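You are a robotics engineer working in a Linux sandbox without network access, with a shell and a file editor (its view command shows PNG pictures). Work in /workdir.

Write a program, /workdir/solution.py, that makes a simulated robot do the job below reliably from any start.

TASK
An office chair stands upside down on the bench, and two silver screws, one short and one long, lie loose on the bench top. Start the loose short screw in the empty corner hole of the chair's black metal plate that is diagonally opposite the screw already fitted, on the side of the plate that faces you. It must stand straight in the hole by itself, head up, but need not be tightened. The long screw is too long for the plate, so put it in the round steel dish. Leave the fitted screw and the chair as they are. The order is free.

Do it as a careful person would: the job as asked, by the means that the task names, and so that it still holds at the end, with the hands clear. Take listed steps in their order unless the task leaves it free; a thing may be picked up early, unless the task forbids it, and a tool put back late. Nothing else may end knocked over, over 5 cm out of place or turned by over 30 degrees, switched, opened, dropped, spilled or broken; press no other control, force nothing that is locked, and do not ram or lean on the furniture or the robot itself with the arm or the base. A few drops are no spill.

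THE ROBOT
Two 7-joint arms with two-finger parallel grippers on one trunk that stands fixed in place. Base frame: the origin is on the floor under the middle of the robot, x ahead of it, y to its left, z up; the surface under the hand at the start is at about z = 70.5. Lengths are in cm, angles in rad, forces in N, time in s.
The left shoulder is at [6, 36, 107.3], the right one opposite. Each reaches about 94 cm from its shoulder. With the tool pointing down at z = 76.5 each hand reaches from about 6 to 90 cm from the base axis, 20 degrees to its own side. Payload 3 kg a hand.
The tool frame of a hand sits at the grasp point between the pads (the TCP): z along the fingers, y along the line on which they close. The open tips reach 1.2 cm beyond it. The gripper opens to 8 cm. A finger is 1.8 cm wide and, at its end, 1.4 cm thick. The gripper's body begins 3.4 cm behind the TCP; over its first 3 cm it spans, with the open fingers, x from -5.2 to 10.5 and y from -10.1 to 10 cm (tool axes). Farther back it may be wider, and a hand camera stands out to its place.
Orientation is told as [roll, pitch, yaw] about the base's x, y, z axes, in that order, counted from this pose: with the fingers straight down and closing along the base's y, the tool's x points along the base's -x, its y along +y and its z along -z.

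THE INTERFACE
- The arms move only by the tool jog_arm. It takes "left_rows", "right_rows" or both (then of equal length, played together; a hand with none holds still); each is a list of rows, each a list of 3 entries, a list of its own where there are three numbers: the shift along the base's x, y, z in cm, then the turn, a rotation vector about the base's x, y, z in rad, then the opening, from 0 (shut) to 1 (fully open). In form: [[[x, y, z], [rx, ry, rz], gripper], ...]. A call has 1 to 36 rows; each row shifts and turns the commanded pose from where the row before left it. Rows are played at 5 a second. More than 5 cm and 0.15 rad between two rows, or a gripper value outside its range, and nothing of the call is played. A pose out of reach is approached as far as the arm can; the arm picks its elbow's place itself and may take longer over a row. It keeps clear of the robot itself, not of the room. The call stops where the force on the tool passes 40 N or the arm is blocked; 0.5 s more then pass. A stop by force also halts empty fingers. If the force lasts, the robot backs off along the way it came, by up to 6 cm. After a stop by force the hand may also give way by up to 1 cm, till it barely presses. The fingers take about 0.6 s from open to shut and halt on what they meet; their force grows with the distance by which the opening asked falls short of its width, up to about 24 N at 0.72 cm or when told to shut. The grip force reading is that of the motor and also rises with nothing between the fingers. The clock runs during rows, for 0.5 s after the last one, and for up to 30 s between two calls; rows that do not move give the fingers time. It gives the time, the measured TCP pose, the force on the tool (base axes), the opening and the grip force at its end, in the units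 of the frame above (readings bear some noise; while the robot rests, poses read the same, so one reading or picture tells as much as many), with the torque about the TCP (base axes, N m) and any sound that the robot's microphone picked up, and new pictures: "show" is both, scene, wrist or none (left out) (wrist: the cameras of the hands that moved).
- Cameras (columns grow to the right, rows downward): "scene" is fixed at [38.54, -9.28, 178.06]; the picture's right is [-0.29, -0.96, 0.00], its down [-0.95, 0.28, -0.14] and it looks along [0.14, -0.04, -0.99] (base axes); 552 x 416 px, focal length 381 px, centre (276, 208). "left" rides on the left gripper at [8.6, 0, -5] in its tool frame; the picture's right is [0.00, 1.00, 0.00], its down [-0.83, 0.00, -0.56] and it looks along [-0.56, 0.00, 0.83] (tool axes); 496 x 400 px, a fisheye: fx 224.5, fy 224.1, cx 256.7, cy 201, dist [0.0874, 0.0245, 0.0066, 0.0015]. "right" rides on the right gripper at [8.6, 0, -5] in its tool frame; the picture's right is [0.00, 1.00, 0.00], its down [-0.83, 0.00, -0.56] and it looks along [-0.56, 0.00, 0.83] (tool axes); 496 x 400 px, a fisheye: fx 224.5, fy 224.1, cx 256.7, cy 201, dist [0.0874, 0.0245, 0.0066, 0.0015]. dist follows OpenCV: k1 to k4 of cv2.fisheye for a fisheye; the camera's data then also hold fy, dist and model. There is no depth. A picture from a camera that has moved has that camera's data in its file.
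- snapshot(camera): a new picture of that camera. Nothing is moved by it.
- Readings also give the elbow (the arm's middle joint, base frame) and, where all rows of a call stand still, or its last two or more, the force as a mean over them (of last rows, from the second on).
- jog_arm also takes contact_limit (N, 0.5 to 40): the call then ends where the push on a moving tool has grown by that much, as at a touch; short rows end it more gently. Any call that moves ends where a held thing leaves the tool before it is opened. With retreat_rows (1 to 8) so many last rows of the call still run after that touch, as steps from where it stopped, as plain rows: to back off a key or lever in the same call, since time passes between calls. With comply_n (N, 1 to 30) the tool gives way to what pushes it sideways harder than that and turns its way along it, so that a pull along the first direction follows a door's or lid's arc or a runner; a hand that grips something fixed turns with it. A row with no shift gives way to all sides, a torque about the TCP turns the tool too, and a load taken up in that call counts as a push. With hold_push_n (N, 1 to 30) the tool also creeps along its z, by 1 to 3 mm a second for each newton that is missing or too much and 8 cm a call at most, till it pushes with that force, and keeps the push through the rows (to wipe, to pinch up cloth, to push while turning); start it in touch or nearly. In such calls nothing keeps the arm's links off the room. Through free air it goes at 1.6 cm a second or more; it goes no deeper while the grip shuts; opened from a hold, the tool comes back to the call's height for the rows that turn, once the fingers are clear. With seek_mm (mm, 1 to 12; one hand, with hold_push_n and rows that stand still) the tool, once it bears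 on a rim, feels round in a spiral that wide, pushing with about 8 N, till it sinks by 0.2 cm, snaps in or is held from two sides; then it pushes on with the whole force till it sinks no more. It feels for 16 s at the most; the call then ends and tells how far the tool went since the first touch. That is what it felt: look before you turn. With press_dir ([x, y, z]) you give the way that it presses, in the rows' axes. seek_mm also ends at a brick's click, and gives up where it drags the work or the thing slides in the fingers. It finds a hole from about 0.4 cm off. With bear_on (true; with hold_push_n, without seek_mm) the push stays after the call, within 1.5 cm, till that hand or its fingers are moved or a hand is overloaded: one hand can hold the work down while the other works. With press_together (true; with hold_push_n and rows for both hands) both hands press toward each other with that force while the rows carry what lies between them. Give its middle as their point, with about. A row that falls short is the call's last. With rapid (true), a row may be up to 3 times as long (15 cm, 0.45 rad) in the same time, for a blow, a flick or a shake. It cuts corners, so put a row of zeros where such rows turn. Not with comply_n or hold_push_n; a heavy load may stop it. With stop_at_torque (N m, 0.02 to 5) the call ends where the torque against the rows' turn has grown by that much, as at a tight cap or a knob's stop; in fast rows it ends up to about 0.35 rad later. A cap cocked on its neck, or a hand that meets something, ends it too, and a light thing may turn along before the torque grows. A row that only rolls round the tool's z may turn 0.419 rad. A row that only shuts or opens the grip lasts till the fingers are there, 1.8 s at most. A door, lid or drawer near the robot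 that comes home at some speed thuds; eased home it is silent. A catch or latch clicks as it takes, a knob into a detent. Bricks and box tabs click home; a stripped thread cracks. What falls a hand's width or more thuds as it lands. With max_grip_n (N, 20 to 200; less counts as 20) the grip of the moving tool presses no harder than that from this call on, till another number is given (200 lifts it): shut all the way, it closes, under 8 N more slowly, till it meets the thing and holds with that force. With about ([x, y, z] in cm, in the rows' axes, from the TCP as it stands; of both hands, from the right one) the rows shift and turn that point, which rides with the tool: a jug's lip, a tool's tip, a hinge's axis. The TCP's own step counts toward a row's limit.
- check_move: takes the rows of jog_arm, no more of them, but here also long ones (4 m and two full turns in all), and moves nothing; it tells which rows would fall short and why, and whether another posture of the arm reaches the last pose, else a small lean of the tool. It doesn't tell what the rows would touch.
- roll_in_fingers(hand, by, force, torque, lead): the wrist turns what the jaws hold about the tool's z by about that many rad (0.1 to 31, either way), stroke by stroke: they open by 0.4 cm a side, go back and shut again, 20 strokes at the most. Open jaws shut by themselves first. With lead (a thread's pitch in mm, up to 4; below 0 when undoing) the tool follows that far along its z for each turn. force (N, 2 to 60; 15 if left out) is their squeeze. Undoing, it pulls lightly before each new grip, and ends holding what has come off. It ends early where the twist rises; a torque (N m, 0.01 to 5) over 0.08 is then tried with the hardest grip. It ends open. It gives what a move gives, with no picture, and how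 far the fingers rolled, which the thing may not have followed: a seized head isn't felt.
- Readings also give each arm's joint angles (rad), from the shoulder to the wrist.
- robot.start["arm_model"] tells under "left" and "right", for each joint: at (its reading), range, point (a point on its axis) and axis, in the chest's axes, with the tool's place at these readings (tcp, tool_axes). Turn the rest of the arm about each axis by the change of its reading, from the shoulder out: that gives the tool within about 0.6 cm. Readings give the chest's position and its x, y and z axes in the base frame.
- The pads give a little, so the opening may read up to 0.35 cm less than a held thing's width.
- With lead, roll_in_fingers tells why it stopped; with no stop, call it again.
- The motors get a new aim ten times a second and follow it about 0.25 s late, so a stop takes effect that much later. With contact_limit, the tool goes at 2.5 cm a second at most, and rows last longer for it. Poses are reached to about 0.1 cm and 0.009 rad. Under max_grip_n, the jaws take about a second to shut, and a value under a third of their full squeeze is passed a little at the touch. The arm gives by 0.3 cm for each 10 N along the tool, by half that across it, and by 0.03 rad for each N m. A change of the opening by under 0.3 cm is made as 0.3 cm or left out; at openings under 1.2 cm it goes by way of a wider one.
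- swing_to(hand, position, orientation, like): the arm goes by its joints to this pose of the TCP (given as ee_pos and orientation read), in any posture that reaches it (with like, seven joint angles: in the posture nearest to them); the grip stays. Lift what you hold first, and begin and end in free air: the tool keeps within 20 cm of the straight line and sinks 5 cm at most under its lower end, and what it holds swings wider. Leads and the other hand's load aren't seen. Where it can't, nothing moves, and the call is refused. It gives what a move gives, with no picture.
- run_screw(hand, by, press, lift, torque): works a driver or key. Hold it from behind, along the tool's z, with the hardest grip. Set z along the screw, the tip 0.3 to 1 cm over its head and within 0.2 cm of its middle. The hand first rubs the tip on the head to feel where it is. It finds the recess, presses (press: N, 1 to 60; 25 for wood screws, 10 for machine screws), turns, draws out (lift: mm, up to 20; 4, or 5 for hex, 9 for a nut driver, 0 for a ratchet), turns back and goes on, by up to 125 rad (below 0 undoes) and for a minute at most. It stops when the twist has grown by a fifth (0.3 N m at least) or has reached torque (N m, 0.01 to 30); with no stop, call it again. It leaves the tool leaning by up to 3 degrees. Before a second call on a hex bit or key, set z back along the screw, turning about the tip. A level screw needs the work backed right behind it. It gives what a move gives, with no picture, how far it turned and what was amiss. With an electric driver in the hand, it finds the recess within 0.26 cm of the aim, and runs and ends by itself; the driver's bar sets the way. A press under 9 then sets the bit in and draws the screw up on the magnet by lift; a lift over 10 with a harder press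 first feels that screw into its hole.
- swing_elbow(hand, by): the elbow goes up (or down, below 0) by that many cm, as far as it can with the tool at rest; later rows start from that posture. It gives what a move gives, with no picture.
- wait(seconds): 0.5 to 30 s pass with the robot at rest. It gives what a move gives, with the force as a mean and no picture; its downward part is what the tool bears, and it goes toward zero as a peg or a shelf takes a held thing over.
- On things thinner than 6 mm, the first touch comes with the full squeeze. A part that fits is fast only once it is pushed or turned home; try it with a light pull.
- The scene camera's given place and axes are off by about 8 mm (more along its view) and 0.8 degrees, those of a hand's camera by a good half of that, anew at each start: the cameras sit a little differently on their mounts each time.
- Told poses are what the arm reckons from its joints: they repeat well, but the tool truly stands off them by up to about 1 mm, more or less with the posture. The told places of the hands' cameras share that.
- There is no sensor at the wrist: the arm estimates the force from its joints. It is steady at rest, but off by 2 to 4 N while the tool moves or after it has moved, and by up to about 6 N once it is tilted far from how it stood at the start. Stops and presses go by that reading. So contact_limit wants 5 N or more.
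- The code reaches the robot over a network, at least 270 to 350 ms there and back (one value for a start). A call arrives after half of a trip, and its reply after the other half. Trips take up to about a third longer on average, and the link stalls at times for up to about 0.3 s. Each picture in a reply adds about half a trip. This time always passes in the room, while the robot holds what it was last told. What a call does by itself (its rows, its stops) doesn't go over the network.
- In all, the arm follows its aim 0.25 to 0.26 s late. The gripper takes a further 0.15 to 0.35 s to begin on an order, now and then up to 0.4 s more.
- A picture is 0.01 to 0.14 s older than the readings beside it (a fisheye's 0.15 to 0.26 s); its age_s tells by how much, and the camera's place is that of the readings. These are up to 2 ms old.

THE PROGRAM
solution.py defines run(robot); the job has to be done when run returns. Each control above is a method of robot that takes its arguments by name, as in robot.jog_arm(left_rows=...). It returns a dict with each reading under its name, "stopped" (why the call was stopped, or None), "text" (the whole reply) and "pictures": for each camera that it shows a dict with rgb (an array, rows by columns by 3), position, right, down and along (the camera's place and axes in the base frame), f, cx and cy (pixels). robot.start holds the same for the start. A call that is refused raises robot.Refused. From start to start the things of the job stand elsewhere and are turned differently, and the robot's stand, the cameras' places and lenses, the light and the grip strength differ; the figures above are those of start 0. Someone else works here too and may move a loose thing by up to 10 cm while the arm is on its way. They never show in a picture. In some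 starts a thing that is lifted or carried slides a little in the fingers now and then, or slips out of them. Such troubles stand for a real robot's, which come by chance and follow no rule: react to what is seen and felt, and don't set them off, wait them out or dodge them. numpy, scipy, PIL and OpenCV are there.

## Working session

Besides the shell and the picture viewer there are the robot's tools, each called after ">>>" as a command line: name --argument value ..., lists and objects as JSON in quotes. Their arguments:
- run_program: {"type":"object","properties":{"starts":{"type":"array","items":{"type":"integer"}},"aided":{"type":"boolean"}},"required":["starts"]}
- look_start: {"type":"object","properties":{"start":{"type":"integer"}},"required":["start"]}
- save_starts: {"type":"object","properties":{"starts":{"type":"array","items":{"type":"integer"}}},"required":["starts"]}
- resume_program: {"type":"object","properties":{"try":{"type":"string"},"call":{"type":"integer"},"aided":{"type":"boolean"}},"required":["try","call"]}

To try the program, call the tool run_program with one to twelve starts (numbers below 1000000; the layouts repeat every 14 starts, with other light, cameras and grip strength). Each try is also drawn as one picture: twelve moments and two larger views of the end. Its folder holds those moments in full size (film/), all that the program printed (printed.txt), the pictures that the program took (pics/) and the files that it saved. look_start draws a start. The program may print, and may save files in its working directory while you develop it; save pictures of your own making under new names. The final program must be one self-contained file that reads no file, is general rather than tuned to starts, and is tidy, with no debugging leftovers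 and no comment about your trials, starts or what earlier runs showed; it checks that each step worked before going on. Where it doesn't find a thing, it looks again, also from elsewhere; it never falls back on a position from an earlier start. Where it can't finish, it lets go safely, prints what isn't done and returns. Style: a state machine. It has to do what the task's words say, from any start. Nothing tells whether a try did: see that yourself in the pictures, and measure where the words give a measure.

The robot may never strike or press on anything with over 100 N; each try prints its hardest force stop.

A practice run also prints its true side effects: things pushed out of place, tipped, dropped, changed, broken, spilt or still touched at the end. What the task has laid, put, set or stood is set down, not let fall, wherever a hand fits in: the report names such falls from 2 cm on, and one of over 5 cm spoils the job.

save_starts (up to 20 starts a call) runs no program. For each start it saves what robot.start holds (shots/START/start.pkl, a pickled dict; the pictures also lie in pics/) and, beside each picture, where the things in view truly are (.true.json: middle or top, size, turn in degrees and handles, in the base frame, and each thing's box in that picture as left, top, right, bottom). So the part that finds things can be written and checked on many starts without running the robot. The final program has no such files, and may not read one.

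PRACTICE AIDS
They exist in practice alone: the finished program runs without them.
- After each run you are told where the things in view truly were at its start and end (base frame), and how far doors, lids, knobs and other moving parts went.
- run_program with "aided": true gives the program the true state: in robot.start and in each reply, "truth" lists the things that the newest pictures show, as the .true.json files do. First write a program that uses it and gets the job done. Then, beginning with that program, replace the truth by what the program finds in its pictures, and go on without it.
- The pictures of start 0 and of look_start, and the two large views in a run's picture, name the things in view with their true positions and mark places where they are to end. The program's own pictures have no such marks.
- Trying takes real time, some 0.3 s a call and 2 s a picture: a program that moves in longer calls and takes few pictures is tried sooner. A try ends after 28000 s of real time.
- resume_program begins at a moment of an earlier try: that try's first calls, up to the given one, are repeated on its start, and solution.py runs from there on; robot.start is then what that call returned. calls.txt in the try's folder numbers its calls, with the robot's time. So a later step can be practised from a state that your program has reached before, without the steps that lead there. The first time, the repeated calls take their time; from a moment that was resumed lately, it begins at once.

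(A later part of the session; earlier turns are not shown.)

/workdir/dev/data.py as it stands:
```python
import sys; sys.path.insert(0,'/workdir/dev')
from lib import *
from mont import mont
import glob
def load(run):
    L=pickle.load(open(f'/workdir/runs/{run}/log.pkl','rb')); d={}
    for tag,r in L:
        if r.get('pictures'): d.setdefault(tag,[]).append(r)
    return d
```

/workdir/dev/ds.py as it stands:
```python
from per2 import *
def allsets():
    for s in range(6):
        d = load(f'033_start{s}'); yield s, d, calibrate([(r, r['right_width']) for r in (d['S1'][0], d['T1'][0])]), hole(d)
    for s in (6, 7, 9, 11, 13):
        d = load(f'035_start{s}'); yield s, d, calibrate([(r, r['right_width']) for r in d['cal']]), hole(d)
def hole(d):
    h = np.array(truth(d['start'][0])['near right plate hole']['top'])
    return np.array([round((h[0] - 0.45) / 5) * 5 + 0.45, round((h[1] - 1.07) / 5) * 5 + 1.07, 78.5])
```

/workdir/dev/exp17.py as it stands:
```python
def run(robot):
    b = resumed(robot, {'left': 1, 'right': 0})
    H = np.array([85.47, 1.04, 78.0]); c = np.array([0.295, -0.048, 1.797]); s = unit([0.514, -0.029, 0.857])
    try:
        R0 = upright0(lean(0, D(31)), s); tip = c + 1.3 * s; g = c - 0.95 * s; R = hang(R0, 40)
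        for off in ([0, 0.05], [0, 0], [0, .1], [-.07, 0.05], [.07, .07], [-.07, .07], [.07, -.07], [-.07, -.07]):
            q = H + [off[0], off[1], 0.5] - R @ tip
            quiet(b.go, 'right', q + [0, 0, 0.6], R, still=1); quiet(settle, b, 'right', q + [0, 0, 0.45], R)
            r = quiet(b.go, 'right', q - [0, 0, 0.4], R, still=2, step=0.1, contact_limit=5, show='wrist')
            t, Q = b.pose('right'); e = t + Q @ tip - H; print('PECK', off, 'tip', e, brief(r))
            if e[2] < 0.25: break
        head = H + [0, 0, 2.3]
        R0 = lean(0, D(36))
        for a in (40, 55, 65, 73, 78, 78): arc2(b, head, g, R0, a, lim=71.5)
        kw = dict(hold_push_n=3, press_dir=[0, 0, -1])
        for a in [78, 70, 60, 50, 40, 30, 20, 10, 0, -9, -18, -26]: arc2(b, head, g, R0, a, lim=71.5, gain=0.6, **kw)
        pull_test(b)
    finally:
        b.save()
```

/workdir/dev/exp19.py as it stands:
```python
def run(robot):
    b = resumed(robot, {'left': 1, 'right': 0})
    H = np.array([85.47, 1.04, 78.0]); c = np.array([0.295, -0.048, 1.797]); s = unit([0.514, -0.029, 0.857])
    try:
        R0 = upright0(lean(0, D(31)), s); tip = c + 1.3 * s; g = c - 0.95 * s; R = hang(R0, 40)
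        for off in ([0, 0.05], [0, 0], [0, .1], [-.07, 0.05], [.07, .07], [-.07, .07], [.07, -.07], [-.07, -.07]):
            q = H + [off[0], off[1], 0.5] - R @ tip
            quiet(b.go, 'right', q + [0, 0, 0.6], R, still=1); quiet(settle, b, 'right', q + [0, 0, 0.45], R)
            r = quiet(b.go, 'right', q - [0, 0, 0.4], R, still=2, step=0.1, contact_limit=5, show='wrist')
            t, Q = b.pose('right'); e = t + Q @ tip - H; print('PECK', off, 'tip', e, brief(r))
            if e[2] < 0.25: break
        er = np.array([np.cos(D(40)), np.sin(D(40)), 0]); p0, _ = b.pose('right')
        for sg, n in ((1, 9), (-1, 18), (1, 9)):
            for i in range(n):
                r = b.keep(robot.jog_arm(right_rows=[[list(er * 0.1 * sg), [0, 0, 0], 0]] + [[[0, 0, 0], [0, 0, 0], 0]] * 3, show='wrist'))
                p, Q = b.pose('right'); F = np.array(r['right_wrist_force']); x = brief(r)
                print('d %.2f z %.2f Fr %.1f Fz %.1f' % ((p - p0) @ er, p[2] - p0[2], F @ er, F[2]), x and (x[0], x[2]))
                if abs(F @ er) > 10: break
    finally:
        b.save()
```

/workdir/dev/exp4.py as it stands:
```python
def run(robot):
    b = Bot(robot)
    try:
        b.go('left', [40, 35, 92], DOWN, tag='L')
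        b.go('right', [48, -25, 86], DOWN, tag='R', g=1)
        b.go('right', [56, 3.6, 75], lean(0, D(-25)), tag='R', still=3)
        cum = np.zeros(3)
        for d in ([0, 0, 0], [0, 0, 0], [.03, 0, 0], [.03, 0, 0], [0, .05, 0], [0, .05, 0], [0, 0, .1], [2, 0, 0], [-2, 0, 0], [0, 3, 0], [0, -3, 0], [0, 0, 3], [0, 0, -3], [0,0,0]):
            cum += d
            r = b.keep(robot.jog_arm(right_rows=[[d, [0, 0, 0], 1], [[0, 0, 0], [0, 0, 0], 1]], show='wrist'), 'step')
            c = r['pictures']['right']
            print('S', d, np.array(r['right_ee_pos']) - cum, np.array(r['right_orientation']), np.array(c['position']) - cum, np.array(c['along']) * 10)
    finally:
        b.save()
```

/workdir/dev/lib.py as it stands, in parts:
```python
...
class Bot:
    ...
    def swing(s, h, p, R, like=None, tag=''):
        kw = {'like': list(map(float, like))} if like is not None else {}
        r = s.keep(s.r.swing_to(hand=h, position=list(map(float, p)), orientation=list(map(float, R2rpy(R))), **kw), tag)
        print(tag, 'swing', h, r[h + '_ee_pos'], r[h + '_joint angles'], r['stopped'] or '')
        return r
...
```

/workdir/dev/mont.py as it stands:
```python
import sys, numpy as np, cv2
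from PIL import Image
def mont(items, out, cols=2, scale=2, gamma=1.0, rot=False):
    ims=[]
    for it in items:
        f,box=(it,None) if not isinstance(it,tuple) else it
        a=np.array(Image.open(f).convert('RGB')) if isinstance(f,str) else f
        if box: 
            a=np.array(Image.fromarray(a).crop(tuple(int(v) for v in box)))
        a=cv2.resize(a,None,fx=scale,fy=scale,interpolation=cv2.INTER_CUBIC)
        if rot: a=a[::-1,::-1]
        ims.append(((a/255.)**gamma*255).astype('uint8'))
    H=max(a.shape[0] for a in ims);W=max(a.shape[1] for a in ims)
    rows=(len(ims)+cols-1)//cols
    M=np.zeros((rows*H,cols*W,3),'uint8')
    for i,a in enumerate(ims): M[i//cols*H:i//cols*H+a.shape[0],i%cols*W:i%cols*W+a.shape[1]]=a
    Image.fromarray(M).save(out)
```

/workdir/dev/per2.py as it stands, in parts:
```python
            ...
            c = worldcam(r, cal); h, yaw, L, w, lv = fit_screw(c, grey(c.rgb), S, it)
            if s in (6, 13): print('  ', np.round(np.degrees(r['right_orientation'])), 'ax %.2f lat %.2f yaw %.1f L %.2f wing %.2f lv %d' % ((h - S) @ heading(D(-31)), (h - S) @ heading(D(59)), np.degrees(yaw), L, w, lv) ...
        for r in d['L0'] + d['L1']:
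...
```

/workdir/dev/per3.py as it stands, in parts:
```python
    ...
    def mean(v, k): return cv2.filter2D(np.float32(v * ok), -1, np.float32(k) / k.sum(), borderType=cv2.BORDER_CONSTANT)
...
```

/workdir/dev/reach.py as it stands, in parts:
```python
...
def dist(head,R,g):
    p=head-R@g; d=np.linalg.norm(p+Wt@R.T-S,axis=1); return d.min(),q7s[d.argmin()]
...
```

```bash
cd /workdir; cat > dev/main.py <<'E'
"""Starts the short screw in the chair's plate and puts the long screw in the steel dish.

The right arm does the work and looks with its own camera; the left arm stays out of the way.
Lengths are in cm, angles in degrees, forces in N.
"""
import copy
import itertools
from collections import Counter, namedtuple

import cv2
import numpy as np
from scipy.ndimage import find_objects, gaussian_filter1d
from scipy.optimize import least_squares
from scipy.spatial.transform import Rotation

# Heights in the base frame.
BENCH = 70.5
SEAT = BENCH + 8.0              # the seat's underside, with the nut that shows through the hole
PLATE = SEAT + 0.3
MOUTH = SEAT - 0.5              # where the nut's thread begins
STAR = BENCH + 39.5             # the chair's legs spread out above this
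TRAVEL = SEAT + 2.0

# The chair in its own frame: origin at the near right hole, x along the plate away from the robot.
PATCHES = np.array([[-9.2, 5.63], [-7.57, 18.68]])      # bare wood round two nuts of the seat
DIAGONAL = np.array([15.5, 20.35])                      # the corner opposite that hole
HUB = np.array([9.7, 9.6])

# The loose things.
SHORT, LONG = 2.25, 3.05        # from the head's rim to the tip
HEAD_RADIUS = 0.65
DISH_RADIUS, DISH_HEIGHT = 6.9, 2.6

# The arm and the hand (tool frame).
SHOULDER = np.array([6.0, -36.0, 107.3])
ARM_LENGTH, WRIST_BACK, WRIST_OFFSET = 71.5, 20.7, 8.8
FINGER_MARK = np.array([0.87, 1.19, 0.99])              # end of the white strip on a shut finger
HEAD_GRIP = np.array([-0.33, 0.0, 0.92])                # where the short screw's head is pinched
PICK_PITCH, HANG_PITCH = -45.0, 36.0                    # the pinched screw lies / hangs upright

# Headings of the hand at the hole, in the chair's frame; the knob and the housing bound them.
ENTRY, STROKE, SHORT_STROKE = 16.0, (66.0, -38.0), (52.0, -16.0)

UP = np.array([0.0, 0.0, 1.0])
FINGERS_DOWN = np.diag([-1.0, 1.0, -1.0])

Screw = namedtuple('Screw', 'head yaw length level')


class Trouble(Exception):
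    """A step did not work."""


# ------------------------------------------------------------------------------------ geometry

def heading(yaw):
    return np.array([np.cos(np.radians(yaw)), np.sin(np.radians(yaw)), 0.0])


def bearing(vector):
    return float(np.degrees(np.arctan2(vector[1], vector[0])))


def nearest_turn(angle, to):
    return to + (angle - to + 180) % 360 - 180


def at_height(point, z):
    return np.array([point[0], point[1], z], float)


def apart(a, b):
    return float(np.hypot(a[0] - b[0], a[1] - b[1]))


class Pose:
    """A pose that puts the tool's point `by` at `point`. Pitch above 0 lowers the camera side."""

    def __init__(self, point, yaw, pitch=0.0, roll=0.0, by=(0, 0, 0)):
        self.angles = np.array([yaw, pitch, roll], float)
        self.yaw, self.pitch, self.roll = self.angles
        turn = Rotation.from_euler('ZXY', [yaw, roll, -pitch], degrees=True)
        self.axes = turn.as_matrix() @ FINGERS_DOWN
        self.tcp = np.asarray(point, float) - self.axes @ np.asarray(by, float)

    def place(self, points):
        return self.tcp + np.asarray(points, float) @ self.axes.T

    def shifted(self, shift):
        return Pose(self.tcp + shift, *self.angles)

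    def at_height(self, z):
        return Pose(at_height(self.tcp, z), *self.angles)

    def stretch(self):
        """The distance from the shoulder to the end of the forearm."""
        span = SHOULDER - self.place([0, 0, -WRIST_BACK])
        along = span @ self.axes[:, 2]
        return np.hypot(along, np.linalg.norm(span - along * self.axes[:, 2]) - WRIST_OFFSET)

    def reachable(self):
        twist = self.yaw - bearing(self.tcp - SHOULDER)
        wrist = self.place([0, 0, -WRIST_BACK])
        return -95 < twist < 165 and wrist[0] > 22 and 30 < self.stretch() < ARM_LENGTH - 1


def hand_outline(opening):
    """Points on the fingers, and on the gripper's body, the camera and the wrist."""
    fingers = [(x, side * (opening / 2 + out), z) for side in (-1, 1) for x in (-0.9, 0.9)
               for out, z in ((0, 1.2), (1.4, 1.2), (2.7, -2.3))]
    body = [(x, y, z) for y in np.linspace(-10.2, 10.2, 11)
            for x, z in ((3.4, -3.4), (0, -3.4), (-3.4, -3.4), (-5.2, -6.4), (-4.5, -10))]
    camera = [(10.5, y, z) for y in (-2.5, 2.5) for z in (-5, -9)]
    wrist = [(x, y, z) for x, y in ((5, 0), (-5, 0), (0, 5), (0, -5)) for z in (-14, -20, -28)]
    return np.array(fingers), np.array(body + camera + wrist)


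class Chair:
    def __init__(self, hole, yaw):
        self.hole, self.yaw = at_height(hole, SEAT), yaw
        self.axes = np.array([heading(yaw), heading(yaw + 90)])

    def world(self, local, z):
        return at_height(self.hole + np.asarray(local, float) @ self.axes, z)

    def local(self, points):
        return (np.asarray(points) - self.hole) @ self.axes.T

    def covers(self, points, margin=0.0):
        x, y = np.moveaxis(self.local(points), -1, 0)
        return (x > -14.6 + 0.113 * y - margin) & (y > -10.5 - margin) & (y < 42 + margin)

    def hits(self, points):
        """Whether any point is in the seat, the mechanism, the column or among the legs."""
        local, z = self.local(points), points[:, 2]
        x, y = local.T
        from_hub = np.linalg.norm(local - HUB, axis=1)
        seat = self.covers(points, 1.0) & (z < SEAT)
        flange = (x > -1) & (y > 2) & (y < 19) & (z < SEAT + 4)
        knob = (x > 5.5) & (y > -2) & (y < 19) & (z < SEAT + 11)
        return bool(np.any(seat | flange | knob | (from_hub < 5) | ((from_hub < 36) & (z > STAR))))


# -------------------------------------------------------------------------------------- vision

class View:
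    """A fisheye picture of the hand's camera. `mount` is its place and axes in the tool frame."""

    def __init__(self, picture, mount, pose=None):
        self.rgb = np.asarray(picture['rgb'], np.float32)
        self.grey = self.rgb.mean(axis=2)
        self.focal = np.array([picture['f'], picture['fy']])
        self.centre = np.array([picture['cx'], picture['cy']])
        self.dist = np.array(picture['dist'])
        self.mount = mount
        self.position, self.axes = mount
        if pose is not None:
            self.position, self.axes = pose.place(self.position), pose.axes @ self.axes

    def in_hand(self, mount=None):
        view = copy.copy(self)
        view.position, view.axes = mount or self.mount
        return view

    def project(self, points):
        seen = (np.asarray(points, float) - self.position) @ self.axes
        radius = np.maximum(np.linalg.norm(seen[..., :2], axis=-1, keepdims=True), 1e-9)
        angle = np.arctan2(radius, seen[..., 2:])
        bent = angle * np.polyval(np.r_[self.dist[::-1], 1], angle ** 2)
        return seen[..., :2] / radius * bent * self.focal + self.centre

    def sample(self, image, points):
        pixels = self.project(points).astype(np.float32)
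        return cv2.remap(image, pixels[..., 0], pixels[..., 1], cv2.INTER_CUBIC)

    def patch(self, origin, along, across, xs, ys):
        """The grey picture drawn on a plane, with columns `along` and rows `across`."""
        return self.sample(self.grey, grid(origin, along, across, xs, ys))

    def plan(self, z, step, half=42):
        """The picture drawn on a level plane: colours, where the hand hides nothing, and places."""
        xs = np.arange(-half, half, step)
        points = grid(at_height(self.position, z), [1, 0, 0], [0, 1, 0], xs, xs)
        pixels = self.project(points)
        last = [self.grey.shape[1] - 3, self.in_hand().project([0, 4, 1.6])[1]]
        seen = np.all((pixels > 2) & (pixels < last), axis=-1)
        seen &= np.linalg.norm(pixels - self.centre, axis=-1) < 1.13 * self.focal[0]
        return np.maximum(self.sample(self.rgb, points), 0), seen, points


def grid(origin, along, across, xs, ys):
    return (np.asarray(origin, float) + xs[None, :, None] * np.asarray(along, float)
            + ys[:, None, None] * np.asarray(across, float))


def blur(image, sigma):
    return cv2.GaussianBlur(np.float32(image), (0, 0), sigma)


def bright_detail(image, size):
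    """What is brighter than its surroundings and narrower than `size` pixels."""
    ground = cv2.morphologyEx(blur(image, size / 24), cv2.MORPH_OPEN, np.ones((size, size)))
    return image - cv2.blur(ground, (size, size))


def blobs(mask, points, gap):
    """The places of each connected part of a mask, with gaps up to `gap` pixels bridged."""
    closed = cv2.morphologyEx(np.uint8(mask), cv2.MORPH_CLOSE, np.ones((gap, gap)))
    labels = cv2.connectedComponents(closed)[1]
    return [points[box][labels[box] == k] for k, box in enumerate(find_objects(labels), 1)]


def long_axis(blob):
    """A blob's direction, and its points measured along and across that direction."""
    spread = blob - blob.mean(axis=0)
    yaw = bearing(np.linalg.svd(spread, full_matrices=False)[2][0])
    return yaw, spread @ heading(yaw), spread @ heading(yaw + 90)


def peak(values):
    """The index of the maximum, to a fraction."""
    i = int(np.clip(np.argmax(values), 1, len(values) - 2))
    before, top, after = values[i - 1:i + 2]
    bend = before - 2 * top + after
    return i + (float(np.clip(0.5 * (before - after) / bend, -1, 1)) if bend < 0 else 0)


def best_match(image, template):
    """Row and column of the template's middle where it fits best, and how well."""
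    scores = cv2.matchTemplate(np.float32(image), np.float32(template), cv2.TM_CCOEFF_NORMED)
    row, column = np.unravel_index(np.argmax(scores), scores.shape)
    middle = (np.array(template.shape) - 1) / 2
    return peak(scores[:, column]) + middle[0], peak(scores[row]) + middle[1], scores.max()


def finger_mark(view, expected):
    """The pixel at the end of a finger's white strip, and how well the strip shows."""
    step = 0.02
    xs, ys = np.arange(-1.9, 1.9, step), np.arange(-2.4, 3.0, step)
    image = view.patch(expected, [0, 1, 0], [0, 0, -1], xs, ys)
    strip = np.zeros((81, 65))
    strip[25:, 20:45] = 1
    row, column, score = best_match(image, strip)
    row, column = int(row) - 40, int(column) - 32
    sides = gaussian_filter1d(image[row + 35:row + 75, column:column + 65].mean(0), 2.5, order=1)
    end = gaussian_filter1d(image[row:row + 50, column + 27:column + 38].mean(1), 2.5, order=1)
    shift = [0, xs[column] + step * (peak(sides) + peak(-sides)) / 2, -ys[row] - step * peak(end)]
    return view.project(expected + shift), score


def fit_mount(shots):
    """The camera's true seat on the hand, from views of the fingers at several openings."""
    marks, pixels = [], []
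    for (view, opening), side in itertools.product(shots, (-1, 1)):
        mark = (FINGER_MARK + [0, opening / 2, 0]) * [1, side, 1]
        pixel, score = finger_mark(view.in_hand(), mark)
        if score > 0.85:
            marks.append(mark)
            pixels.append(pixel)
    if len(marks) < 2 * len(shots) - 1:
        return None
    view = shots[0][0]

    def mount(change):
        return view.mount[0] + change[:3], Rotation.from_rotvec(change[3:]).apply(view.mount[1].T).T

    def misfit(change):
        errors = view.in_hand(mount(change)).project(marks) - pixels
        return np.r_[errors.ravel() / 0.2, change[:3] / 0.5, change[3:] / 0.006]

    fit = least_squares(misfit, np.zeros(6))
    return mount(fit.x) if np.abs(fit.fun[:-6]).max() < 2.5 else None


def spot_chair(view):
    """The chair's pose from the two patches of bare wood near the seat's front edge."""
    step = 0.15
    rgb, seen, points = view.plan(SEAT, step)
    rgb = blur(rgb, 1)
    grey = rgb.mean(axis=2)
    warmth = (rgb[..., 0] - rgb[..., 2]) / (3 * grey + 30)
    wood = seen & (warmth - np.median(warmth[seen]) > 0.05) & (bright_detail(grey, 41) > 0.3 * grey)
    found = [b.mean(axis=0) for b in blobs(wood, points, 7)
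             if 3.5 < len(b) * step ** 2 < 11 and np.ptp(long_axis(b)[1]) < 4.6]
    chairs = []
    for right, left in itertools.permutations(found, 2):
        yaw = nearest_turn(bearing(left - right) - bearing(PATCHES[1] - PATCHES[0]), 0)
        if abs(apart(left, right) - apart(*PATCHES)) < 0.6 and abs(yaw) < 60:
            chairs.append(Chair(Chair(right, yaw).world(-PATCHES[0], SEAT), yaw))
    return min(chairs, key=lambda chair: apart(chair.hole, view.position), default=None)


def spot_fitted_screw(view, chair):
    """Whether a silver head shows at the corner diagonally opposite the hole."""
    xs = np.arange(-3, 3, 0.1)
    image = blur(view.patch(chair.world(DIAGONAL, PLATE + 0.3), *chair.axes, xs, xs), 2)
    return image[15:45, 15:45].max() > 1.5 * np.median(image) + 8


def spot_hole(view, chair):
    """The middle of the nut, which shows as two bright crescents in the plate's slot."""
    step = 0.03
    xs = np.arange(-2.2, 2.2, step)
    image = np.log(np.maximum(view.patch(chair.hole, *chair.axes, xs, xs), 0) + 20)
    x, y = np.meshgrid(*[np.arange(-25, 26) * step] * 2)
    nut = blur((np.hypot(x, y) > 0.36) & (np.hypot(x, np.maximum(abs(y) - 0.18, 0)) < 0.43), 1.5)
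    row, column, score = best_match(image - blur(image, 8), nut - blur(nut, 8))
    return chair.world(xs[0] + step * np.array([column, row]), SEAT) if score > 0.48 else None


def spot_dish(view):
    """The middle of a disc of the dish's size that is brighter than the bench all round."""
    step = 0.3
    rgb, seen, points = view.plan(BENCH + DISH_HEIGHT - 0.4, step)
    light = np.log(rgb.mean(axis=2) + 10)
    x, y = np.meshgrid(*[np.arange(-32, 33) * step] * 2)
    outward, sectors = np.hypot(x, y) - DISH_RADIUS, np.degrees(np.arctan2(y, x)) % 360 // 30

    def mean_over(area):
        share, total = (cv2.filter2D(np.float32(image), -1, np.float32(area / area.sum()),
                                     borderType=cv2.BORDER_CONSTANT) for image in (seen, light * seen))
        return np.where(share > 0.5, total / np.maximum(share, 0.5), np.nan)

    steps = np.array([mean_over((sectors == k) & (outward > -2.9) & (outward < -0.1))
                      - mean_over((sectors == k) & (outward > 0.3) & (outward < 2.1)) for k in range(12)])
    count = np.isfinite(steps).sum(axis=0)
    scores = np.exp(np.nansum(np.log(np.clip(steps, 0.02, 2)), axis=0) / np.maximum(count, 1))
    scores[(count < 8) | (np.linalg.norm(points - view.position, axis=-1) > 48)] = 0
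    best = np.unravel_index(np.argmax(scores), scores.shape)
    return at_height(points[best], BENCH) if scores[best] > 0.42 else None


def spot_screws(view, level):
    """Places and lengths of small bright things on a level, away from anything brightly coloured."""
    step = 0.12
    rgb, seen, points = view.plan(level + 0.5, step, half=36)
    rgb = blur(rgb, 1.2)
    grey = rgb.mean(axis=2)
    detail = bright_detail(grey, 21)
    coloured = points[seen & (np.ptp(rgb, axis=2) > 25 + 0.7 * grey)]
    found = []
    for blob in blobs(seen & (detail > 6 + 0.17 * (grey - detail)), points, 7):
        if len(blob) * step ** 2 > 0.3:
            middle, (_, along, across) = blob.mean(axis=0), long_axis(blob)
            alone = not np.any(np.linalg.norm(coloured - middle, axis=1) < 3.5)
            if alone and 1.2 < np.ptp(along) < 5 and np.ptp(across) < 2.6:
                found.append((middle, np.ptp(along)))
    return found


def trace_screw(view, head, along, across, length):
    """Corrects a guess of a screw: its head, its sideways angle and its length, or None."""
    step = 0.02
    xs, ys = np.arange(-1.5, 4.5, step), np.arange(-70, 71) * step
    core, wings, band = abs(ys) < 0.2, (abs(ys) > 0.25) & (abs(ys) < 0.55), abs(ys) < 0.5
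    image = view.patch(head, along, across, xs, ys)
    image -= np.median(image[abs(ys) > 0.8], axis=0)
    shank = (xs > 0.35) & (xs < length - 0.1)
    shine = np.median(image[core][:, shank].mean(axis=0))
    if shine < 10:
        return None
    body = np.clip(image / shine, 0.15, 0.6) - 0.15
    weights = body[band][:, shank].sum(axis=0) + 1e-6
    middles = ys[band] @ body[band][:, shank] / weights
    slope, offset = np.polyfit(xs[shank], middles, 1, w=np.sqrt(weights))
    width = gaussian_filter1d(image[wings].mean(axis=0), 4)
    rim = xs[0] + step * peak(np.where(abs(xs) < 0.5, width, width.min()))
    fading = -gaussian_filter1d(body[core].mean(axis=0), 4, order=1)
    tip = xs[0] + step * peak(np.where(abs(xs - length) < 0.5, fading, 0))
    return head + along * rim + across * (offset + slope * rim), np.degrees(np.arctan(slope)), tip - rim


def measure_screw(view, near, level):
    """The screw that lies at about that place in a close view from above, or None."""
    step = 0.04
    xs = np.arange(-4, 4, step)
    points = grid(at_height(near, level + 0.5), [1, 0, 0], [0, 1, 0], xs, xs)
    detail = blur(bright_detail(view.sample(view.grey, points), 45), 2.5)
    mask = detail > max(10, 0.2 * detail[62:138, 62:138].max())
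    blob = min((b for b in blobs(mask, points, 9) if len(b) * step ** 2 > 0.5),
               key=lambda b: apart(b.mean(axis=0), near), default=None)
    if blob is None:
        return None
    yaw, along, across = long_axis(blob)
    if not (2 < np.ptp(along) < 4.2 and 0.7 < np.ptp(across) < 2):
        return None
    if np.ptp(across[along > along.max() - 0.8]) > np.ptp(across[along < along.min() + 0.8]):
        yaw, along = yaw + 180, -along
    head = at_height(blob.mean(axis=0) + heading(yaw) * (along.min() + 0.3), level + HEAD_RADIUS)
    length = np.ptp(along) - 0.35
    for _ in range(3):
        found = trace_screw(view, head, heading(yaw) - UP * 0.35 / length, heading(yaw + 90), length)
        if found is None or not 1.5 < found[2] < 3.8:
            return None
        head, yaw, length = at_height(found[0], head[2]), yaw + found[1], found[2]
    kind = min((SHORT, LONG), key=lambda known: abs(known - length))
    if abs(kind - length) > 0.3:
        return None
    return Screw(head + heading(yaw) * (length - kind) / 3, yaw, kind, level)


# ------------------------------------------------------------------------------------- the arm

class Arm:
    """The right arm, moved by poses."""

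    def __init__(self, robot):
        self.robot = robot
        self.opening = 8.0
        self.holding = False
        self.pose = None
        self.read(robot.start)
        picture = robot.start['pictures']['right']
        axes = np.column_stack([picture['right'], picture['down'], picture['along']])
        self.mount = (self.pose.axes.T @ (picture['position'] - self.pose.tcp),
                      Rotation.from_matrix(self.pose.axes.T @ axes).as_matrix())

    def read(self, reply):
        yaw, roll, pitch = Rotation.from_euler('xyz', reply['right_orientation']).as_euler('ZXY', degrees=True)
        yaw = nearest_turn(yaw, self.pose.yaw if self.pose else 0)
        self.pose = Pose(reply['right_ee_pos'], yaw, -pitch, roll)
        self.width = reply['right_width']
        self.force = np.array(reply['right_wrist_force'])
        self.reply = reply
        if self.holding and self.width < 0.2:
            self.holding = False
            raise Trouble('the screw slipped out of the fingers')

    def row(self, shift=(0, 0, 0), turn=(0, 0, 0)):
        return [[float(v) for v in shift], [float(v) for v in turn], self.opening / 8]

    def play(self, rows, **options):
        """Plays rows and tells whether they all ran."""
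        for first in range(0, len(rows), 18):
            self.read(self.robot.jog_arm(right_rows=rows[first:first + 18], **options))
            if self.reply['stopped']:
                return False
        return True

    def rows_to(self, goal, step=4.0, pivot=(0, 0, 0)):
        """Rows that take the tool's point `pivot` straight to its place in the goal."""
        start, end = self.pose.place(pivot), goal.place(pivot)
        turn = goal.angles - self.pose.angles
        count = int(max(np.linalg.norm(end - start) / step, np.linalg.norm(turn) / 7.5)) + 1
        poses = [Pose(start + t * (end - start), *(self.pose.angles + t * turn), by=pivot)
                 for t in np.linspace(0, 1, count + 1)]
        return [self.row(b.tcp - a.tcp, Rotation.from_matrix(b.axes @ a.axes.T).as_rotvec())
                for a, b in zip(poses, poses[1:])]

    def step(self, goal, step=4.0, pivot=(0, 0, 0), rest=1, **options):
        return self.play(self.rows_to(goal, step, pivot) + [self.row()] * rest, **options)

    def is_at(self, goal, within):
        return (np.linalg.norm(goal.tcp - self.pose.tcp) < within
                and np.abs(goal.angles - self.pose.angles).max() < 1 + 3 * within)

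    def move(self, goal, within=0.5, **options):
        """Goes straight to a pose through free air."""
        for _ in range(5):
            if self.is_at(goal, within):
                return
            if not self.step(goal, **options):
                raise Trouble('a move was stopped: %s' % self.reply['stopped'])
        if not self.is_at(goal, within + 0.2):
            raise Trouble('the arm did not reach its pose')

    def touch_down(self, z, step=0.1):
        """Lowers the tool toward that height and tells whether something stopped it."""
        for limit in (5, 7):
            if self.step(self.pose.at_height(z), step, rest=2, contact_limit=limit):
                return False
            if self.pose.tcp[2] < z + 1.6:
                break
        return True

    def open(self, opening):
        self.opening, self.holding = opening, False
        self.play([self.row()] * 4)

    def grip(self, least, most):
        """Shuts the fingers on a thing whose width lies between those bounds."""
        self.opening = 0.0
        self.play([self.row()] * 6)
        if not least < self.width < most:
            self.open(2.6)
            raise Trouble('the fingers did not take the screw')
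        self.holding = True

    def look(self):
        self.play([self.row()] * 2, show='wrist')
        return View(self.reply['pictures']['right'], self.mount, self.pose)


class Axis:
    """The hole's place and the head's forward slip in the fingers, fitted to all that was sensed."""

    def __init__(self, hole):
        self.rows, self.values = [], []
        self.add([1, 0, 0], hole[0], 0.08)
        self.add([0, 1, 0], hole[1], 0.08)
        self.add([0, 0, 1], 0, 0.12)

    def add(self, row, value, spread):
        self.rows.append(np.array(row) / spread)
        self.values.append(value / spread)
        x, y, self.slip = np.linalg.lstsq(np.array(self.rows), self.values, rcond=None)[0]
        self.hole = np.array([x, y, MOUTH])

    def tip_went_in(self, tip, yaw):
        side = heading(yaw + 90)
        self.add(side, tip @ side, 0.06)

    def head_was_upright(self, head, yaw):
        self.add(heading(yaw) - UP, head @ heading(yaw), 0.035)


# ------------------------------------------------------------------------------------- the job

class Job:
    """A state machine: each state does one step, checks it and returns the next state."""

    SURVEY = [Pose([44, 3, 90], 185, -48), Pose([42, -18, 90], 150, -34), Pose([31, -14, 88], 170, -10),
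              Pose([33, 14, 88], 170, -10), Pose([42, 22, 88], 185, -40), Pose([56, -28, 87], 150, -40)]

    def __init__(self, robot):
        self.robot = robot
        self.arm = Arm(robot)
        self.tries = Counter()
        self.calibrated = False
        self.chair = self.dish = self.screw = self.axis = None
        self.hole_found = self.long_done = self.short_done = False
        self.at_hole = self.in_hole = self.caught = False
        self.carry = None           # how the held screw lay when it was taken
        self.head = HEAD_GRIP       # the short screw's head in the tool frame
        self.skew = 0.0             # and its sideways angle there

    def run(self):
        state = self.clear_the_view
        while state:
            try:
                state = state()
            except (Trouble, self.robot.Refused) as trouble:
                print('%s: %s' % (state.__name__, trouble))
                state = self.recover if self.may_try('recover', 30) else self.report

    def may_try(self, what, times):
        self.tries[what] += 1
        return self.tries[what] <= times

    # --- moving about

    def is_clear(self, pose, opening):
        fingers, body = (pose.place(points) for points in hand_outline(opening))
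        if self.chair and self.chair.hits(np.vstack([fingers, body - 0.7 * UP])):
            return False
        if self.dish is None:
            return True
        points = np.vstack([fingers, body])
        from_wall = np.linalg.norm((points - self.dish)[:, :2], axis=1) - DISH_RADIUS + 0.5
        return not np.any((abs(from_wall) < 1.6) & (points[:, 2] < BENCH + DISH_HEIGHT + 0.6))

    def safe_height(self, point):
        return SEAT + 4.5 if self.chair and self.chair.covers(point, 1.0) else TRAVEL

    def is_usable(self, pose, opening):
        hover = pose.at_height(max(pose.tcp[2], self.safe_height(pose.tcp)))
        return all(p.reachable() and self.is_clear(p, opening) for p in (pose, hover))

    def travel(self, goal):
        """Goes to a pose by way of a height that clears everything on the bench."""
        arm = self.arm
        if apart(arm.pose.tcp, goal.tcp) > 5 or abs(arm.pose.angles - goal.angles).max() > 20:
            z = max(self.safe_height(arm.pose.tcp), self.safe_height(goal.tcp),
                    min(arm.pose.tcp[2], goal.tcp[2]))
            arm.move(arm.pose.at_height(z))
            arm.move(goal.at_height(z))
        arm.move(goal)

    def look_at(self, point, distances):
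        """A view of a point from above, with the point just ahead of the fingers."""
        outward = bearing(point - SHOULDER)
        yaws = sorted(outward + np.arange(0, 151, 25), key=lambda yaw: abs(yaw - outward - 125))
        for distance, pitch, yaw in itertools.product(distances, (-42, -30), yaws):
            aim = self.arm.mount[0] + distance * np.array([-0.62, 0, 0.785])
            pose = Pose(point, yaw, pitch, by=aim)
            if self.is_usable(pose, self.arm.opening):
                self.travel(pose)
                return self.arm.look()
        return None

    def survey(self, poses):
        for pose in poses:
            self.travel(pose)
            yield self.arm.look()

    def chair_pose(self, x, y, above, yaw, pitch):
        return Pose(self.chair.world([x, y], SEAT + above), self.chair.yaw + yaw, pitch)

    def leave_chair(self):
        """Backs away from the plate the way the hand came, staying under the chair's legs."""
        arm = self.arm
        arm.move(arm.pose.at_height(max(arm.pose.tcp[2], SEAT + 5)), step=1)
        if arm.pose.pitch > 0:
            arm.move(self.chair_pose(-2, -0.5, 5.5, ENTRY, HANG_PITCH))
            arm.move(self.chair_pose(-25, -7, 5, ENTRY + 10, 12))
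        else:
            arm.move(self.chair_pose(-25, -2, 5, 168, -45))
        self.at_hole = False

    # --- finding things

    def find_dish(self):
        hints = itertools.chain([self.dish], map(spot_dish, self.survey(self.SURVEY)))
        for hint in hints:
            for _ in range(3):
                view = None if hint is None else self.look_at(at_height(hint, BENCH + 1), (26, 22))
                seen = view and spot_dish(view)
                if seen is not None and apart(seen, hint) < 5:
                    self.dish = seen
                    return
                hint = seen
        raise Trouble('the dish was not found')

    def screw_places(self, view, level, length):
        """Places in a view that may hold a screw, the likeliest first."""
        places = []
        for place, size in spot_screws(view, level):
            sight = place + (view.position - place) * (SEAT - place[2]) / (view.position[2] - place[2])
            if level == BENCH:
                free = not (self.chair.covers(place) or self.chair.covers(sight))
            else:
                free = self.chair.covers(place, -2.5) and not self.chair.hits(place[None])
            if free and (self.dish is None or apart(place, self.dish) > DISH_RADIUS + 0.5):
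                places.append((abs(size - length - 0.5) + apart(place, view.position) / 30, place))
        return [place for _, place in sorted(places, key=lambda entry: entry[0])[:5]]

    def find_screw(self, length):
        over_seat = [self.chair_pose(-16, 0, 6, 168, -48), self.chair_pose(-15, 14, 6, 173, -48)]
        examined = []
        for level, poses in ((BENCH, self.SURVEY), (SEAT, over_seat)):
            for view in self.survey(poses):
                dish = spot_dish(view) if level == BENCH else None
                self.dish = self.dish if dish is None else dish
                for place in self.screw_places(view, level, length):
                    if all(apart(place, other) > 1.5 for other in examined):
                        close = self.look_at(place, (18, 14))
                        screw = close and measure_screw(close, place, level)
                        if screw and screw.length == length:
                            return screw
                        examined.append(place)
        raise Trouble('the %s screw was not found' % ('short' if length == SHORT else 'long'))

    # --- taking and laying down

    def lower_onto(self, pose):
        """Brings the open fingers down round a screw."""
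        arm = self.arm
        self.travel(pose.shifted(1.5 * UP))
        arm.move(pose.shifted(1.5 * UP), within=0.1)
        arm.touch_down(pose.tcp[2] + 0.1, step=0.4)
        if not arm.is_at(pose, 0.45):
            raise Trouble('the fingers met something above the screw')
        for _ in range(3):
            if not arm.is_at(pose, 0.04):
                arm.step(pose, contact_limit=7)

    def take_by_shank(self, screw):
        opening = 2.8
        outward = bearing(screw.head - SHOULDER)
        middle = screw.head + 1.3 * heading(screw.yaw)
        for askew, pitch, roll, flip in itertools.product(
                (0, 25, -25, 45, -45), (0, -15, -30, -40), (0, 12, -12), (0, 180)):
            yaw = nearest_turn(screw.yaw + flip + askew, outward + 60)
            corner = [-0.9 * abs(np.sign(pitch)), 0, 1.2]
            height = screw.level + 0.1 + opening * abs(np.radians(roll))
            pose = Pose(at_height(middle, height), yaw, pitch, roll, by=corner)
            if self.is_usable(pose, opening):
                break
        else:
            raise Trouble('the hand cannot get at the screw')
        self.arm.open(opening)
        self.lower_onto(pose)
        self.arm.grip(0.25, 1.5)
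        self.carry = (flip, pitch, roll, pose.tcp[2] - screw.level)
        self.arm.move(self.arm.pose.shifted(3 * UP), step=1)

    def lay_down(self, places, floor):
        """Sets the held screw down, pointing away from the robot if the hand can do that."""
        flip, pitch, roll, height = self.carry
        for turn, place in itertools.product((0, 25, -25, 60, -60, 100, -100, 180), places):
            outward = bearing(place - SHOULDER)
            yaw = nearest_turn(outward - 65 + flip + turn, outward + 60)
            pose = Pose(at_height(place, floor + height), yaw, pitch, roll)
            if self.is_usable(pose, 2.4):
                break
        else:
            raise Trouble('there is no room to lay the screw down')
        self.travel(pose.shifted(2.5 * UP))
        self.arm.touch_down(pose.tcp[2] - 0.3, step=0.2)
        if self.arm.pose.tcp[2] > pose.tcp[2] + 1:
            raise Trouble('something is in the way of laying the screw down')
        self.arm.open(2.4)
        self.arm.move(self.arm.pose.shifted(4 * UP), step=1)
        return pose

    def lay_on_bench(self):
        places = [self.chair.world([x, y], BENCH) for x, y in ((-31, 3), (-28, 11), (-33, -6), (-30, -14))]
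        if self.dish is not None:
            places.sort(key=lambda place: -min(apart(place, self.dish), 22))
        self.lay_down(places, BENCH)

    def pinch_pose(self, screw):
        """The pose that takes a lying screw by its head, or None where the hand cannot."""
        outward = bearing(screw.head - SHOULDER)
        pose = Pose(screw.head, nearest_turn(screw.yaw + 180, outward + 110), PICK_PITCH, by=HEAD_GRIP)
        return pose if 50 < pose.yaw - outward < 160 and self.is_usable(pose, 3.2) else None

    # --- working the screw in the hole

    def hanging(self, head, yaw):
        """The pose with the screw hanging from `head`, rolled no more than the arm's reach needs."""
        forward = Pose([0, 0, 0], 0, HANG_PITCH).axes[0]
        inward = 1 if yaw < bearing(head - SHOULDER) else -1
        for extra in np.arange(0, 11, 0.25):
            pose = Pose(head, yaw, HANG_PITCH, inward * extra - self.skew, by=self.head + self.axis.slip * forward)
            if pose.stretch() < ARM_LENGTH:
                break
        return pose

    def head_height(self):
        return self.arm.pose.place(self.head)[2]

    def swing_head(self, yaw, z=None):
        """Turns the hand about the hole's axis; with no height given it presses the screw down."""
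        arm = self.arm
        press = {} if z else {'hold_push_n': 3, 'press_dir': [0, 0, -1]}
        count = int(abs(yaw - arm.pose.yaw) / 10.5) + 1
        for stage in np.linspace(arm.pose.yaw, yaw, count + 1):
            goal = self.hanging(at_height(self.axis.hole, z or self.head_height()), stage)
            error = goal.place(self.head) - arm.pose.place(self.head)
            if not arm.step(goal.shifted(-0.35 * error), pivot=self.head, **press):
                raise Trouble('the turn was stopped: %s' % arm.reply['stopped'])

    def peck(self, head, yaw):
        """Lowers the screw with its head over that place and gives the height at which it stops."""
        self.arm.move(self.hanging(at_height(head, PLATE + SHORT + 0.4), yaw), within=0.04, step=1)
        self.arm.touch_down(self.hanging(at_height(head, MOUTH + SHORT - 0.4), yaw).tcp[2])
        height = self.head_height()
        return height

    def feel_stop(self, yaw, way, z):
        """Leans the screw along the hand's heading till the hole's wall stops it; gives the head's place."""
        arm, along, resting = self.arm, way * heading(yaw), None
        for lean in np.arange(0.2, 1.1, 0.09):
            goal = self.hanging(at_height(self.axis.hole, z), yaw).shifted(lean * along)
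            error = goal.place(self.head) - arm.pose.place(self.head)
            excess = 0 if resting is None else max(error @ along - 0.09, 0)
            arm.step(goal.shifted(-excess * along), rest=3)
            push = -arm.force @ along
            if resting is not None and push > resting + 2.8:
                return arm.pose.place(self.head)
            resting = push if resting is None else 0.7 * resting + 0.3 * push
        return None

    def feel_upright(self, yaw, z):
        """The screw is upright midway between its two leaning stops."""
        self.swing_head(yaw, z)
        stops = [self.feel_stop(yaw, way, z) for way in (1, -1)]
        if all(stop is not None for stop in stops) and 0.7 < apart(*stops) < 1.7:
            self.axis.head_was_upright(np.mean(stops, axis=0), yaw)
        self.arm.move(self.hanging(at_height(self.axis.hole, z), yaw), within=0.06)

    def thread_holds(self):
        """Pulls lightly: a screw whose thread has caught does not come up."""
        arm = self.arm
        start, holds = arm.pose, False
        for _ in range(8):
            arm.play([arm.row(0.2 * UP)] + [arm.row()] * 3)
            if arm.pose.tcp[2] - start.tcp[2] > 0.25:
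                break
            if arm.force[2] < -6:
                holds = True
                break
        arm.step(arm.pose.at_height(start.tcp[2]))
        return holds

    # --- the states

    def clear_the_view(self):
        arm = self.arm
        rows = arm.rows_to(Pose([40, -20, 92], 60))
        shift = (np.array([26, 50, 99]) - self.robot.start['left_ee_pos']) / len(rows)
        left = [[list(shift * min(1, 4.5 / np.linalg.norm(shift))), [0, 0, 0], 1]] * len(rows)
        arm.read(self.robot.jog_arm(left_rows=left, right_rows=rows))
        return self.choose

    def choose(self):
        if not self.calibrated:
            return self.calibrate if self.may_try('calibrate', 3) else self.withdraw
        if not self.hole_found and self.may_try('chair', 4):
            return self.find_chair
        if self.chair and not self.long_done and self.may_try('long', 7):
            return self.take_long
        if self.hole_found and not self.short_done and self.may_try('short', 10):
            return self.inspect_hole if self.in_hole else self.find_short
        return self.withdraw

    def calibrate(self):
        for x, y in ((42, 0), (42, -22), (42, 20), (38, 10)):
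            self.travel(Pose([x, y, TRAVEL], 150, -45))
            shots = []
            for opening in (1.6, 4.8, 8.0):
                self.arm.open(opening)
                shots.append((self.arm.look(), self.arm.width))
            mount = fit_mount(shots)
            if mount:
                self.arm.mount, self.calibrated = mount, True
                return self.choose
        raise Trouble('the fingers do not show clearly')

    def find_chair(self):
        self.arm.open(8.0)
        first = self.tries['chair'] - 1
        for chair in map(spot_chair, self.survey(self.SURVEY[first:] + self.SURVEY[:first])):
            if chair:
                self.chair = chair
                return self.find_hole
        raise Trouble('the chair was not found')

    def find_hole(self):
        fitted = False
        for x, y, above in ((-13.5, 5, 5.5), (-12, 10, 6), (-8, 1, 7)):
            self.travel(self.chair_pose(x, y, above, 173, -48))
            view = self.arm.look()
            chair = spot_chair(view)
            if chair and apart(chair.hole, self.chair.hole) < 3:
                self.chair = chair
                fitted = spot_fitted_screw(view, chair)
            if fitted:
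                break
        if not fitted:
            raise Trouble('no fitted screw shows diagonally opposite the hole')
        self.at_hole, holes = True, []
        for x, y, yaw in ((-2.8, 0.5, 168), (-2.2, 0.2, 178), (-3.5, 0, 160), (-2.5, -0.8, 172)):
            self.arm.move(self.chair_pose(x, y, 3, yaw, -45))
            hole = spot_hole(self.arm.look(), self.chair)
            agree = [other for other in holes if hole is not None and apart(hole, other) < 0.15]
            if agree:
                self.chair, self.hole_found = Chair((hole + agree[0]) / 2, self.chair.yaw), True
                self.leave_chair()
                return self.choose
            holes += [] if hole is None else [hole]
        raise Trouble('the hole was not found')

    def take_long(self):
        self.take_by_shank(self.find_screw(LONG))
        return self.put_long

    def put_long(self):
        self.find_dish()
        self.lay_down([self.dish], BENCH + 0.2)
        return self.inspect_dish

    def inspect_dish(self):
        self.find_dish()
        self.long_done = True
        return self.choose

    def find_short(self):
        self.screw = self.find_screw(SHORT)
        return self.pinch_short if self.pinch_pose(self.screw) else self.relay_short

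    def relay_short(self):
        self.take_by_shank(self.screw)
        self.lay_on_bench()
        return self.choose

    def pinch_short(self):
        arm, screw = self.arm, self.screw
        arm.open(3.2)
        for back, above in ((1.8, 2.6), (1.4, 1.8)):
            self.travel(self.pinch_pose(screw).shifted(above * UP - back * heading(screw.yaw)))
            screw = measure_screw(arm.look(), screw.head + heading(screw.yaw), screw.level)
            if not (screw and screw.length == SHORT and self.pinch_pose(screw)):
                raise Trouble('the short screw is no longer where it was seen')
        pose = self.pinch_pose(screw)
        self.lower_onto(pose)
        arm.grip(0.9, 1.5)
        self.head = (screw.head - arm.pose.tcp) @ arm.pose.axes * [1, 0, 1]
        self.carry = (180, PICK_PITCH, 0, pose.tcp[2] - screw.level)
        arm.move(arm.pose.shifted(4 * UP), step=1)
        return self.inspect_pinch

    def inspect_pinch(self):
        view = self.arm.look().in_hand()
        along, across = -Pose([0, 0, 0], 0, HANG_PITCH).axes[2], np.array([0, 1.0, 0])
        head, skew = self.head, 0.0
        for _ in range(3):
            turn = np.radians(skew)
            found = trace_screw(view, head, along + turn * across, across - turn * along, SHORT)
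            if found is None:
                raise Trouble('the screw does not show between the fingers')
            head, skew, length = found[0], skew + found[1], found[2]
        head = (head + along * (length - SHORT) / 3) * [1, 0, 1]
        if np.linalg.norm(head - HEAD_GRIP) > 0.25 or abs(skew) > 6 or abs(length - SHORT) > 0.25:
            raise Trouble('the screw sits badly between the fingers')
        self.head, self.skew = head, skew
        return self.insert

    def insert(self):
        arm, yaw = self.arm, self.chair.yaw + ENTRY
        self.axis = Axis(self.chair.hole)
        self.travel(self.chair_pose(-25, -7, 3, ENTRY + 10, 12))
        self.at_hole = True
        arm.move(self.chair_pose(-20, -6, 5, ENTRY + 10, 15))
        arm.move(self.hanging(self.chair.hole + 4.5 * UP, yaw))
        plate = self.peck(self.chair.world([1.0, -0.2], SEAT), yaw)
        if abs(plate - PLATE - SHORT) > 0.45:
            raise Trouble('the screw does not meet the plate at the expected height')
        offsets = [(0.08 * i + 0.04 * (j % 2), 0.07 * j) for i in range(-5, 6) for j in range(-3, 4)]
        for ahead, aside in sorted(offsets, key=lambda o: np.hypot(o[0], 1.8 * o[1]))[:45]:
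            arm.move(arm.pose.shifted((plate + 0.4 - self.head_height()) * UP), within=0.15, step=1)
            height = self.peck(self.chair.hole + ahead * heading(yaw) + aside * heading(yaw + 90), yaw)
            if height < plate - 0.55:
                self.in_hole = True
                self.head = self.head + (MOUTH + SHORT - height) * arm.pose.axes[2]
                self.axis.tip_went_in(arm.pose.place(self.head), yaw)
                return self.start_thread
        raise Trouble('the screw did not find the hole')

    def start_thread(self):
        yaw, z = self.chair.yaw, self.head_height()
        for turn in (ENTRY, SHORT_STROKE[1], SHORT_STROKE[0]):
            self.feel_upright(yaw + turn, z)
        self.swing_head(yaw + STROKE[0], z)
        self.swing_head(yaw + STROKE[0], z)
        self.swing_head(yaw + STROKE[1])
        if not self.thread_holds():
            raise Trouble('the thread did not catch')
        return self.screw_in

    def screw_in(self):
        arm, yaw, self.skew = self.arm, self.chair.yaw, 0.0
        for stroke in range(6):
            z = MOUTH + SHORT - 0.02 * stroke
            arm.open(1.9)
            self.swing_head(yaw + SHORT_STROKE[0], z)
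            arm.move(self.hanging(at_height(self.axis.hole, z), yaw + SHORT_STROKE[0]), within=0.05)
            arm.grip(0.9, 1.5)
            self.swing_head(yaw + SHORT_STROKE[1])
        self.caught = self.thread_holds()
        arm.open(2.2)
        self.leave_chair()
        return self.inspect_hole

    def inspect_hole(self):
        self.arm.open(8.0)
        self.travel(self.chair_pose(-25, -2, 4, 168, -45))
        self.at_hole = True
        for x, y, yaw in ((-2.8, 0.5, 168), (-2.2, 0.2, 178)):
            self.arm.move(self.chair_pose(x, y, 4.5, yaw, -45))
            self.arm.look()
        self.leave_chair()
        self.short_done, self.tries['short'] = self.caught, 99
        return self.choose

    def recover(self):
        arm = self.arm
        if self.in_hole and arm.holding:
            arm.open(2.2)
        if self.at_hole:
            self.leave_chair()
        if arm.holding:
            self.lay_on_bench()
        return self.choose

    def withdraw(self):
        self.travel(Pose([38, -20, 90], 90, -10))
        return self.report

    def report(self):
        if not self.long_done:
            print('Not done: the long screw is not in the dish.')
        if not self.short_done:
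            print('Not done: the short screw is not started in its hole.')


def run(robot):
    Job(robot).run()
E
cat > dev/tail.py <<'E'


import pickle, traceback
class Spy:
    def __init__(s, robot): s.r = robot; s.start = robot.start; s.Refused = robot.Refused; s.log = [('start', robot.start)]; s.tag = ''; s.peek = False; s.n = 0; s.last = robot.start
    def jog_arm(s, **k):
        if s.peek and 'truth' in s.start and 'show' not in k: k['show'] = 'wrist'
        r = s.r.jog_arm(**k); s.n += 1; s.last = r; s.log.append((s.tag, r)); return r
    def __getattr__(s, n): return getattr(s.r, n)
    def screw(s, name='short screw'):
        for x in s.last.get('truth') or []:
            if x['name'] == name and not (abs(x['centre'][2] - 77.9) < .15 and x['tilt'] < 1): return x['centre'], x['yaw'], x['tilt']
OUT = []
def say(*a): OUT.append(' '.join(np.array2string(x, precision=2, suppress_small=True) if isinstance(x, np.ndarray) else '%.2f' % x if isinstance(x, float) else str(x) for x in a))
def hook(name, after=None, before=None):
    f = getattr(Job, name)
    def g(self, *a, **k):
        old = self.robot.tag; self.robot.tag = name
        if before: before(self, a, k)
        try: r = f(self, *a, **k)
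        except Trouble as t: say('!!', name, t, self.arm.pose.tcp, self.arm.pose.angles, self.arm.reply['right_joint angles']); raise
        finally: self.robot.tag = old; self.robot.peek = False
        if after: after(self, r, a, k)
        return r
    g.__name__ = name; setattr(Job, name, g)
def peek(self):
    if 'truth' in self.robot.start:
        self.robot.last = self.robot.r.snapshot(camera='right'); return self.robot.screw()
for n in 'clear_the_view calibrate find_chair find_hole take_long put_long inspect_dish find_short relay_short pinch_short inspect_pinch insert start_thread screw_in regrip inspect_hole recover withdraw'.split():
    if hasattr(Job, n): hook(n, before=lambda s, a, k, n=n: say('##', n, 'call', s.robot.n, 't', s.arm.reply.get('time')))
hook('find_hole', lambda s, r, a, k: say('hole', s.chair.hole, s.chair.yaw, s.arm.mount[0]))
hook('find_screw', lambda s, r, a, k: say('screw', r.head, r.yaw, r.length, r.level))
hook('find_dish', lambda s, r, a, k: say('dish', s.dish))
hook('inspect_pinch', lambda s, r, a, k: say('pinch', s.head, s.skew, s.arm.width, s.robot.screw(), s.arm.pose.place(s.head)))
hook('peck', lambda s, r, a, k: say('peck', (a[0] - s.chair.hole)[:2], r - SHORT, s.arm.force, peek(s) if TRACE else ''))
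hook('feel_stop', lambda s, r, a, k: say('  stop', a[1], None if r is None else (r - s.chair.hole) @ heading(a[0]), s.arm.force, peek(s) if TRACE else ''))
hook('feel_upright', lambda s, r, a, k: say('upright', a[0], (s.axis.hole - s.chair.hole)[:2], float(s.axis.slip), peek(s)))
def swing_before(s, a, k): s.mark = len(s.robot.log); s.robot.peek = TRACE and len(a) == 1 and s.arm.pose.yaw - a[0] > 90
def swing_after(s, r, a, k):
    if len(a) == 1 and len(s.robot.log) - s.mark > 9:
        T = []
        for _, x in s.robot.log[s.mark:]: s.robot.last = x; t = s.robot.screw(); T.append(t and (int(t[1]), t[2]))
        say('stroke z', s.head_height(), T if TRACE else '')
hook('swing_head', swing_after, swing_before)
hook('thread_holds', lambda s, r, a, k: say('holds', r, s.arm.force, peek(s)))
TRACE = True
def run(robot):
    spy = Spy(robot); job = Job(spy)
    try: job.run()
    except Exception: say(traceback.format_exc()); print(traceback.format_exc()[-600:])
    finally:
        open('out.txt', 'w').write('\n'.join(OUT) + '\n')
        pickle.dump([(t, r) for t, r in spy.log], open('log.pkl', 'wb'))
E
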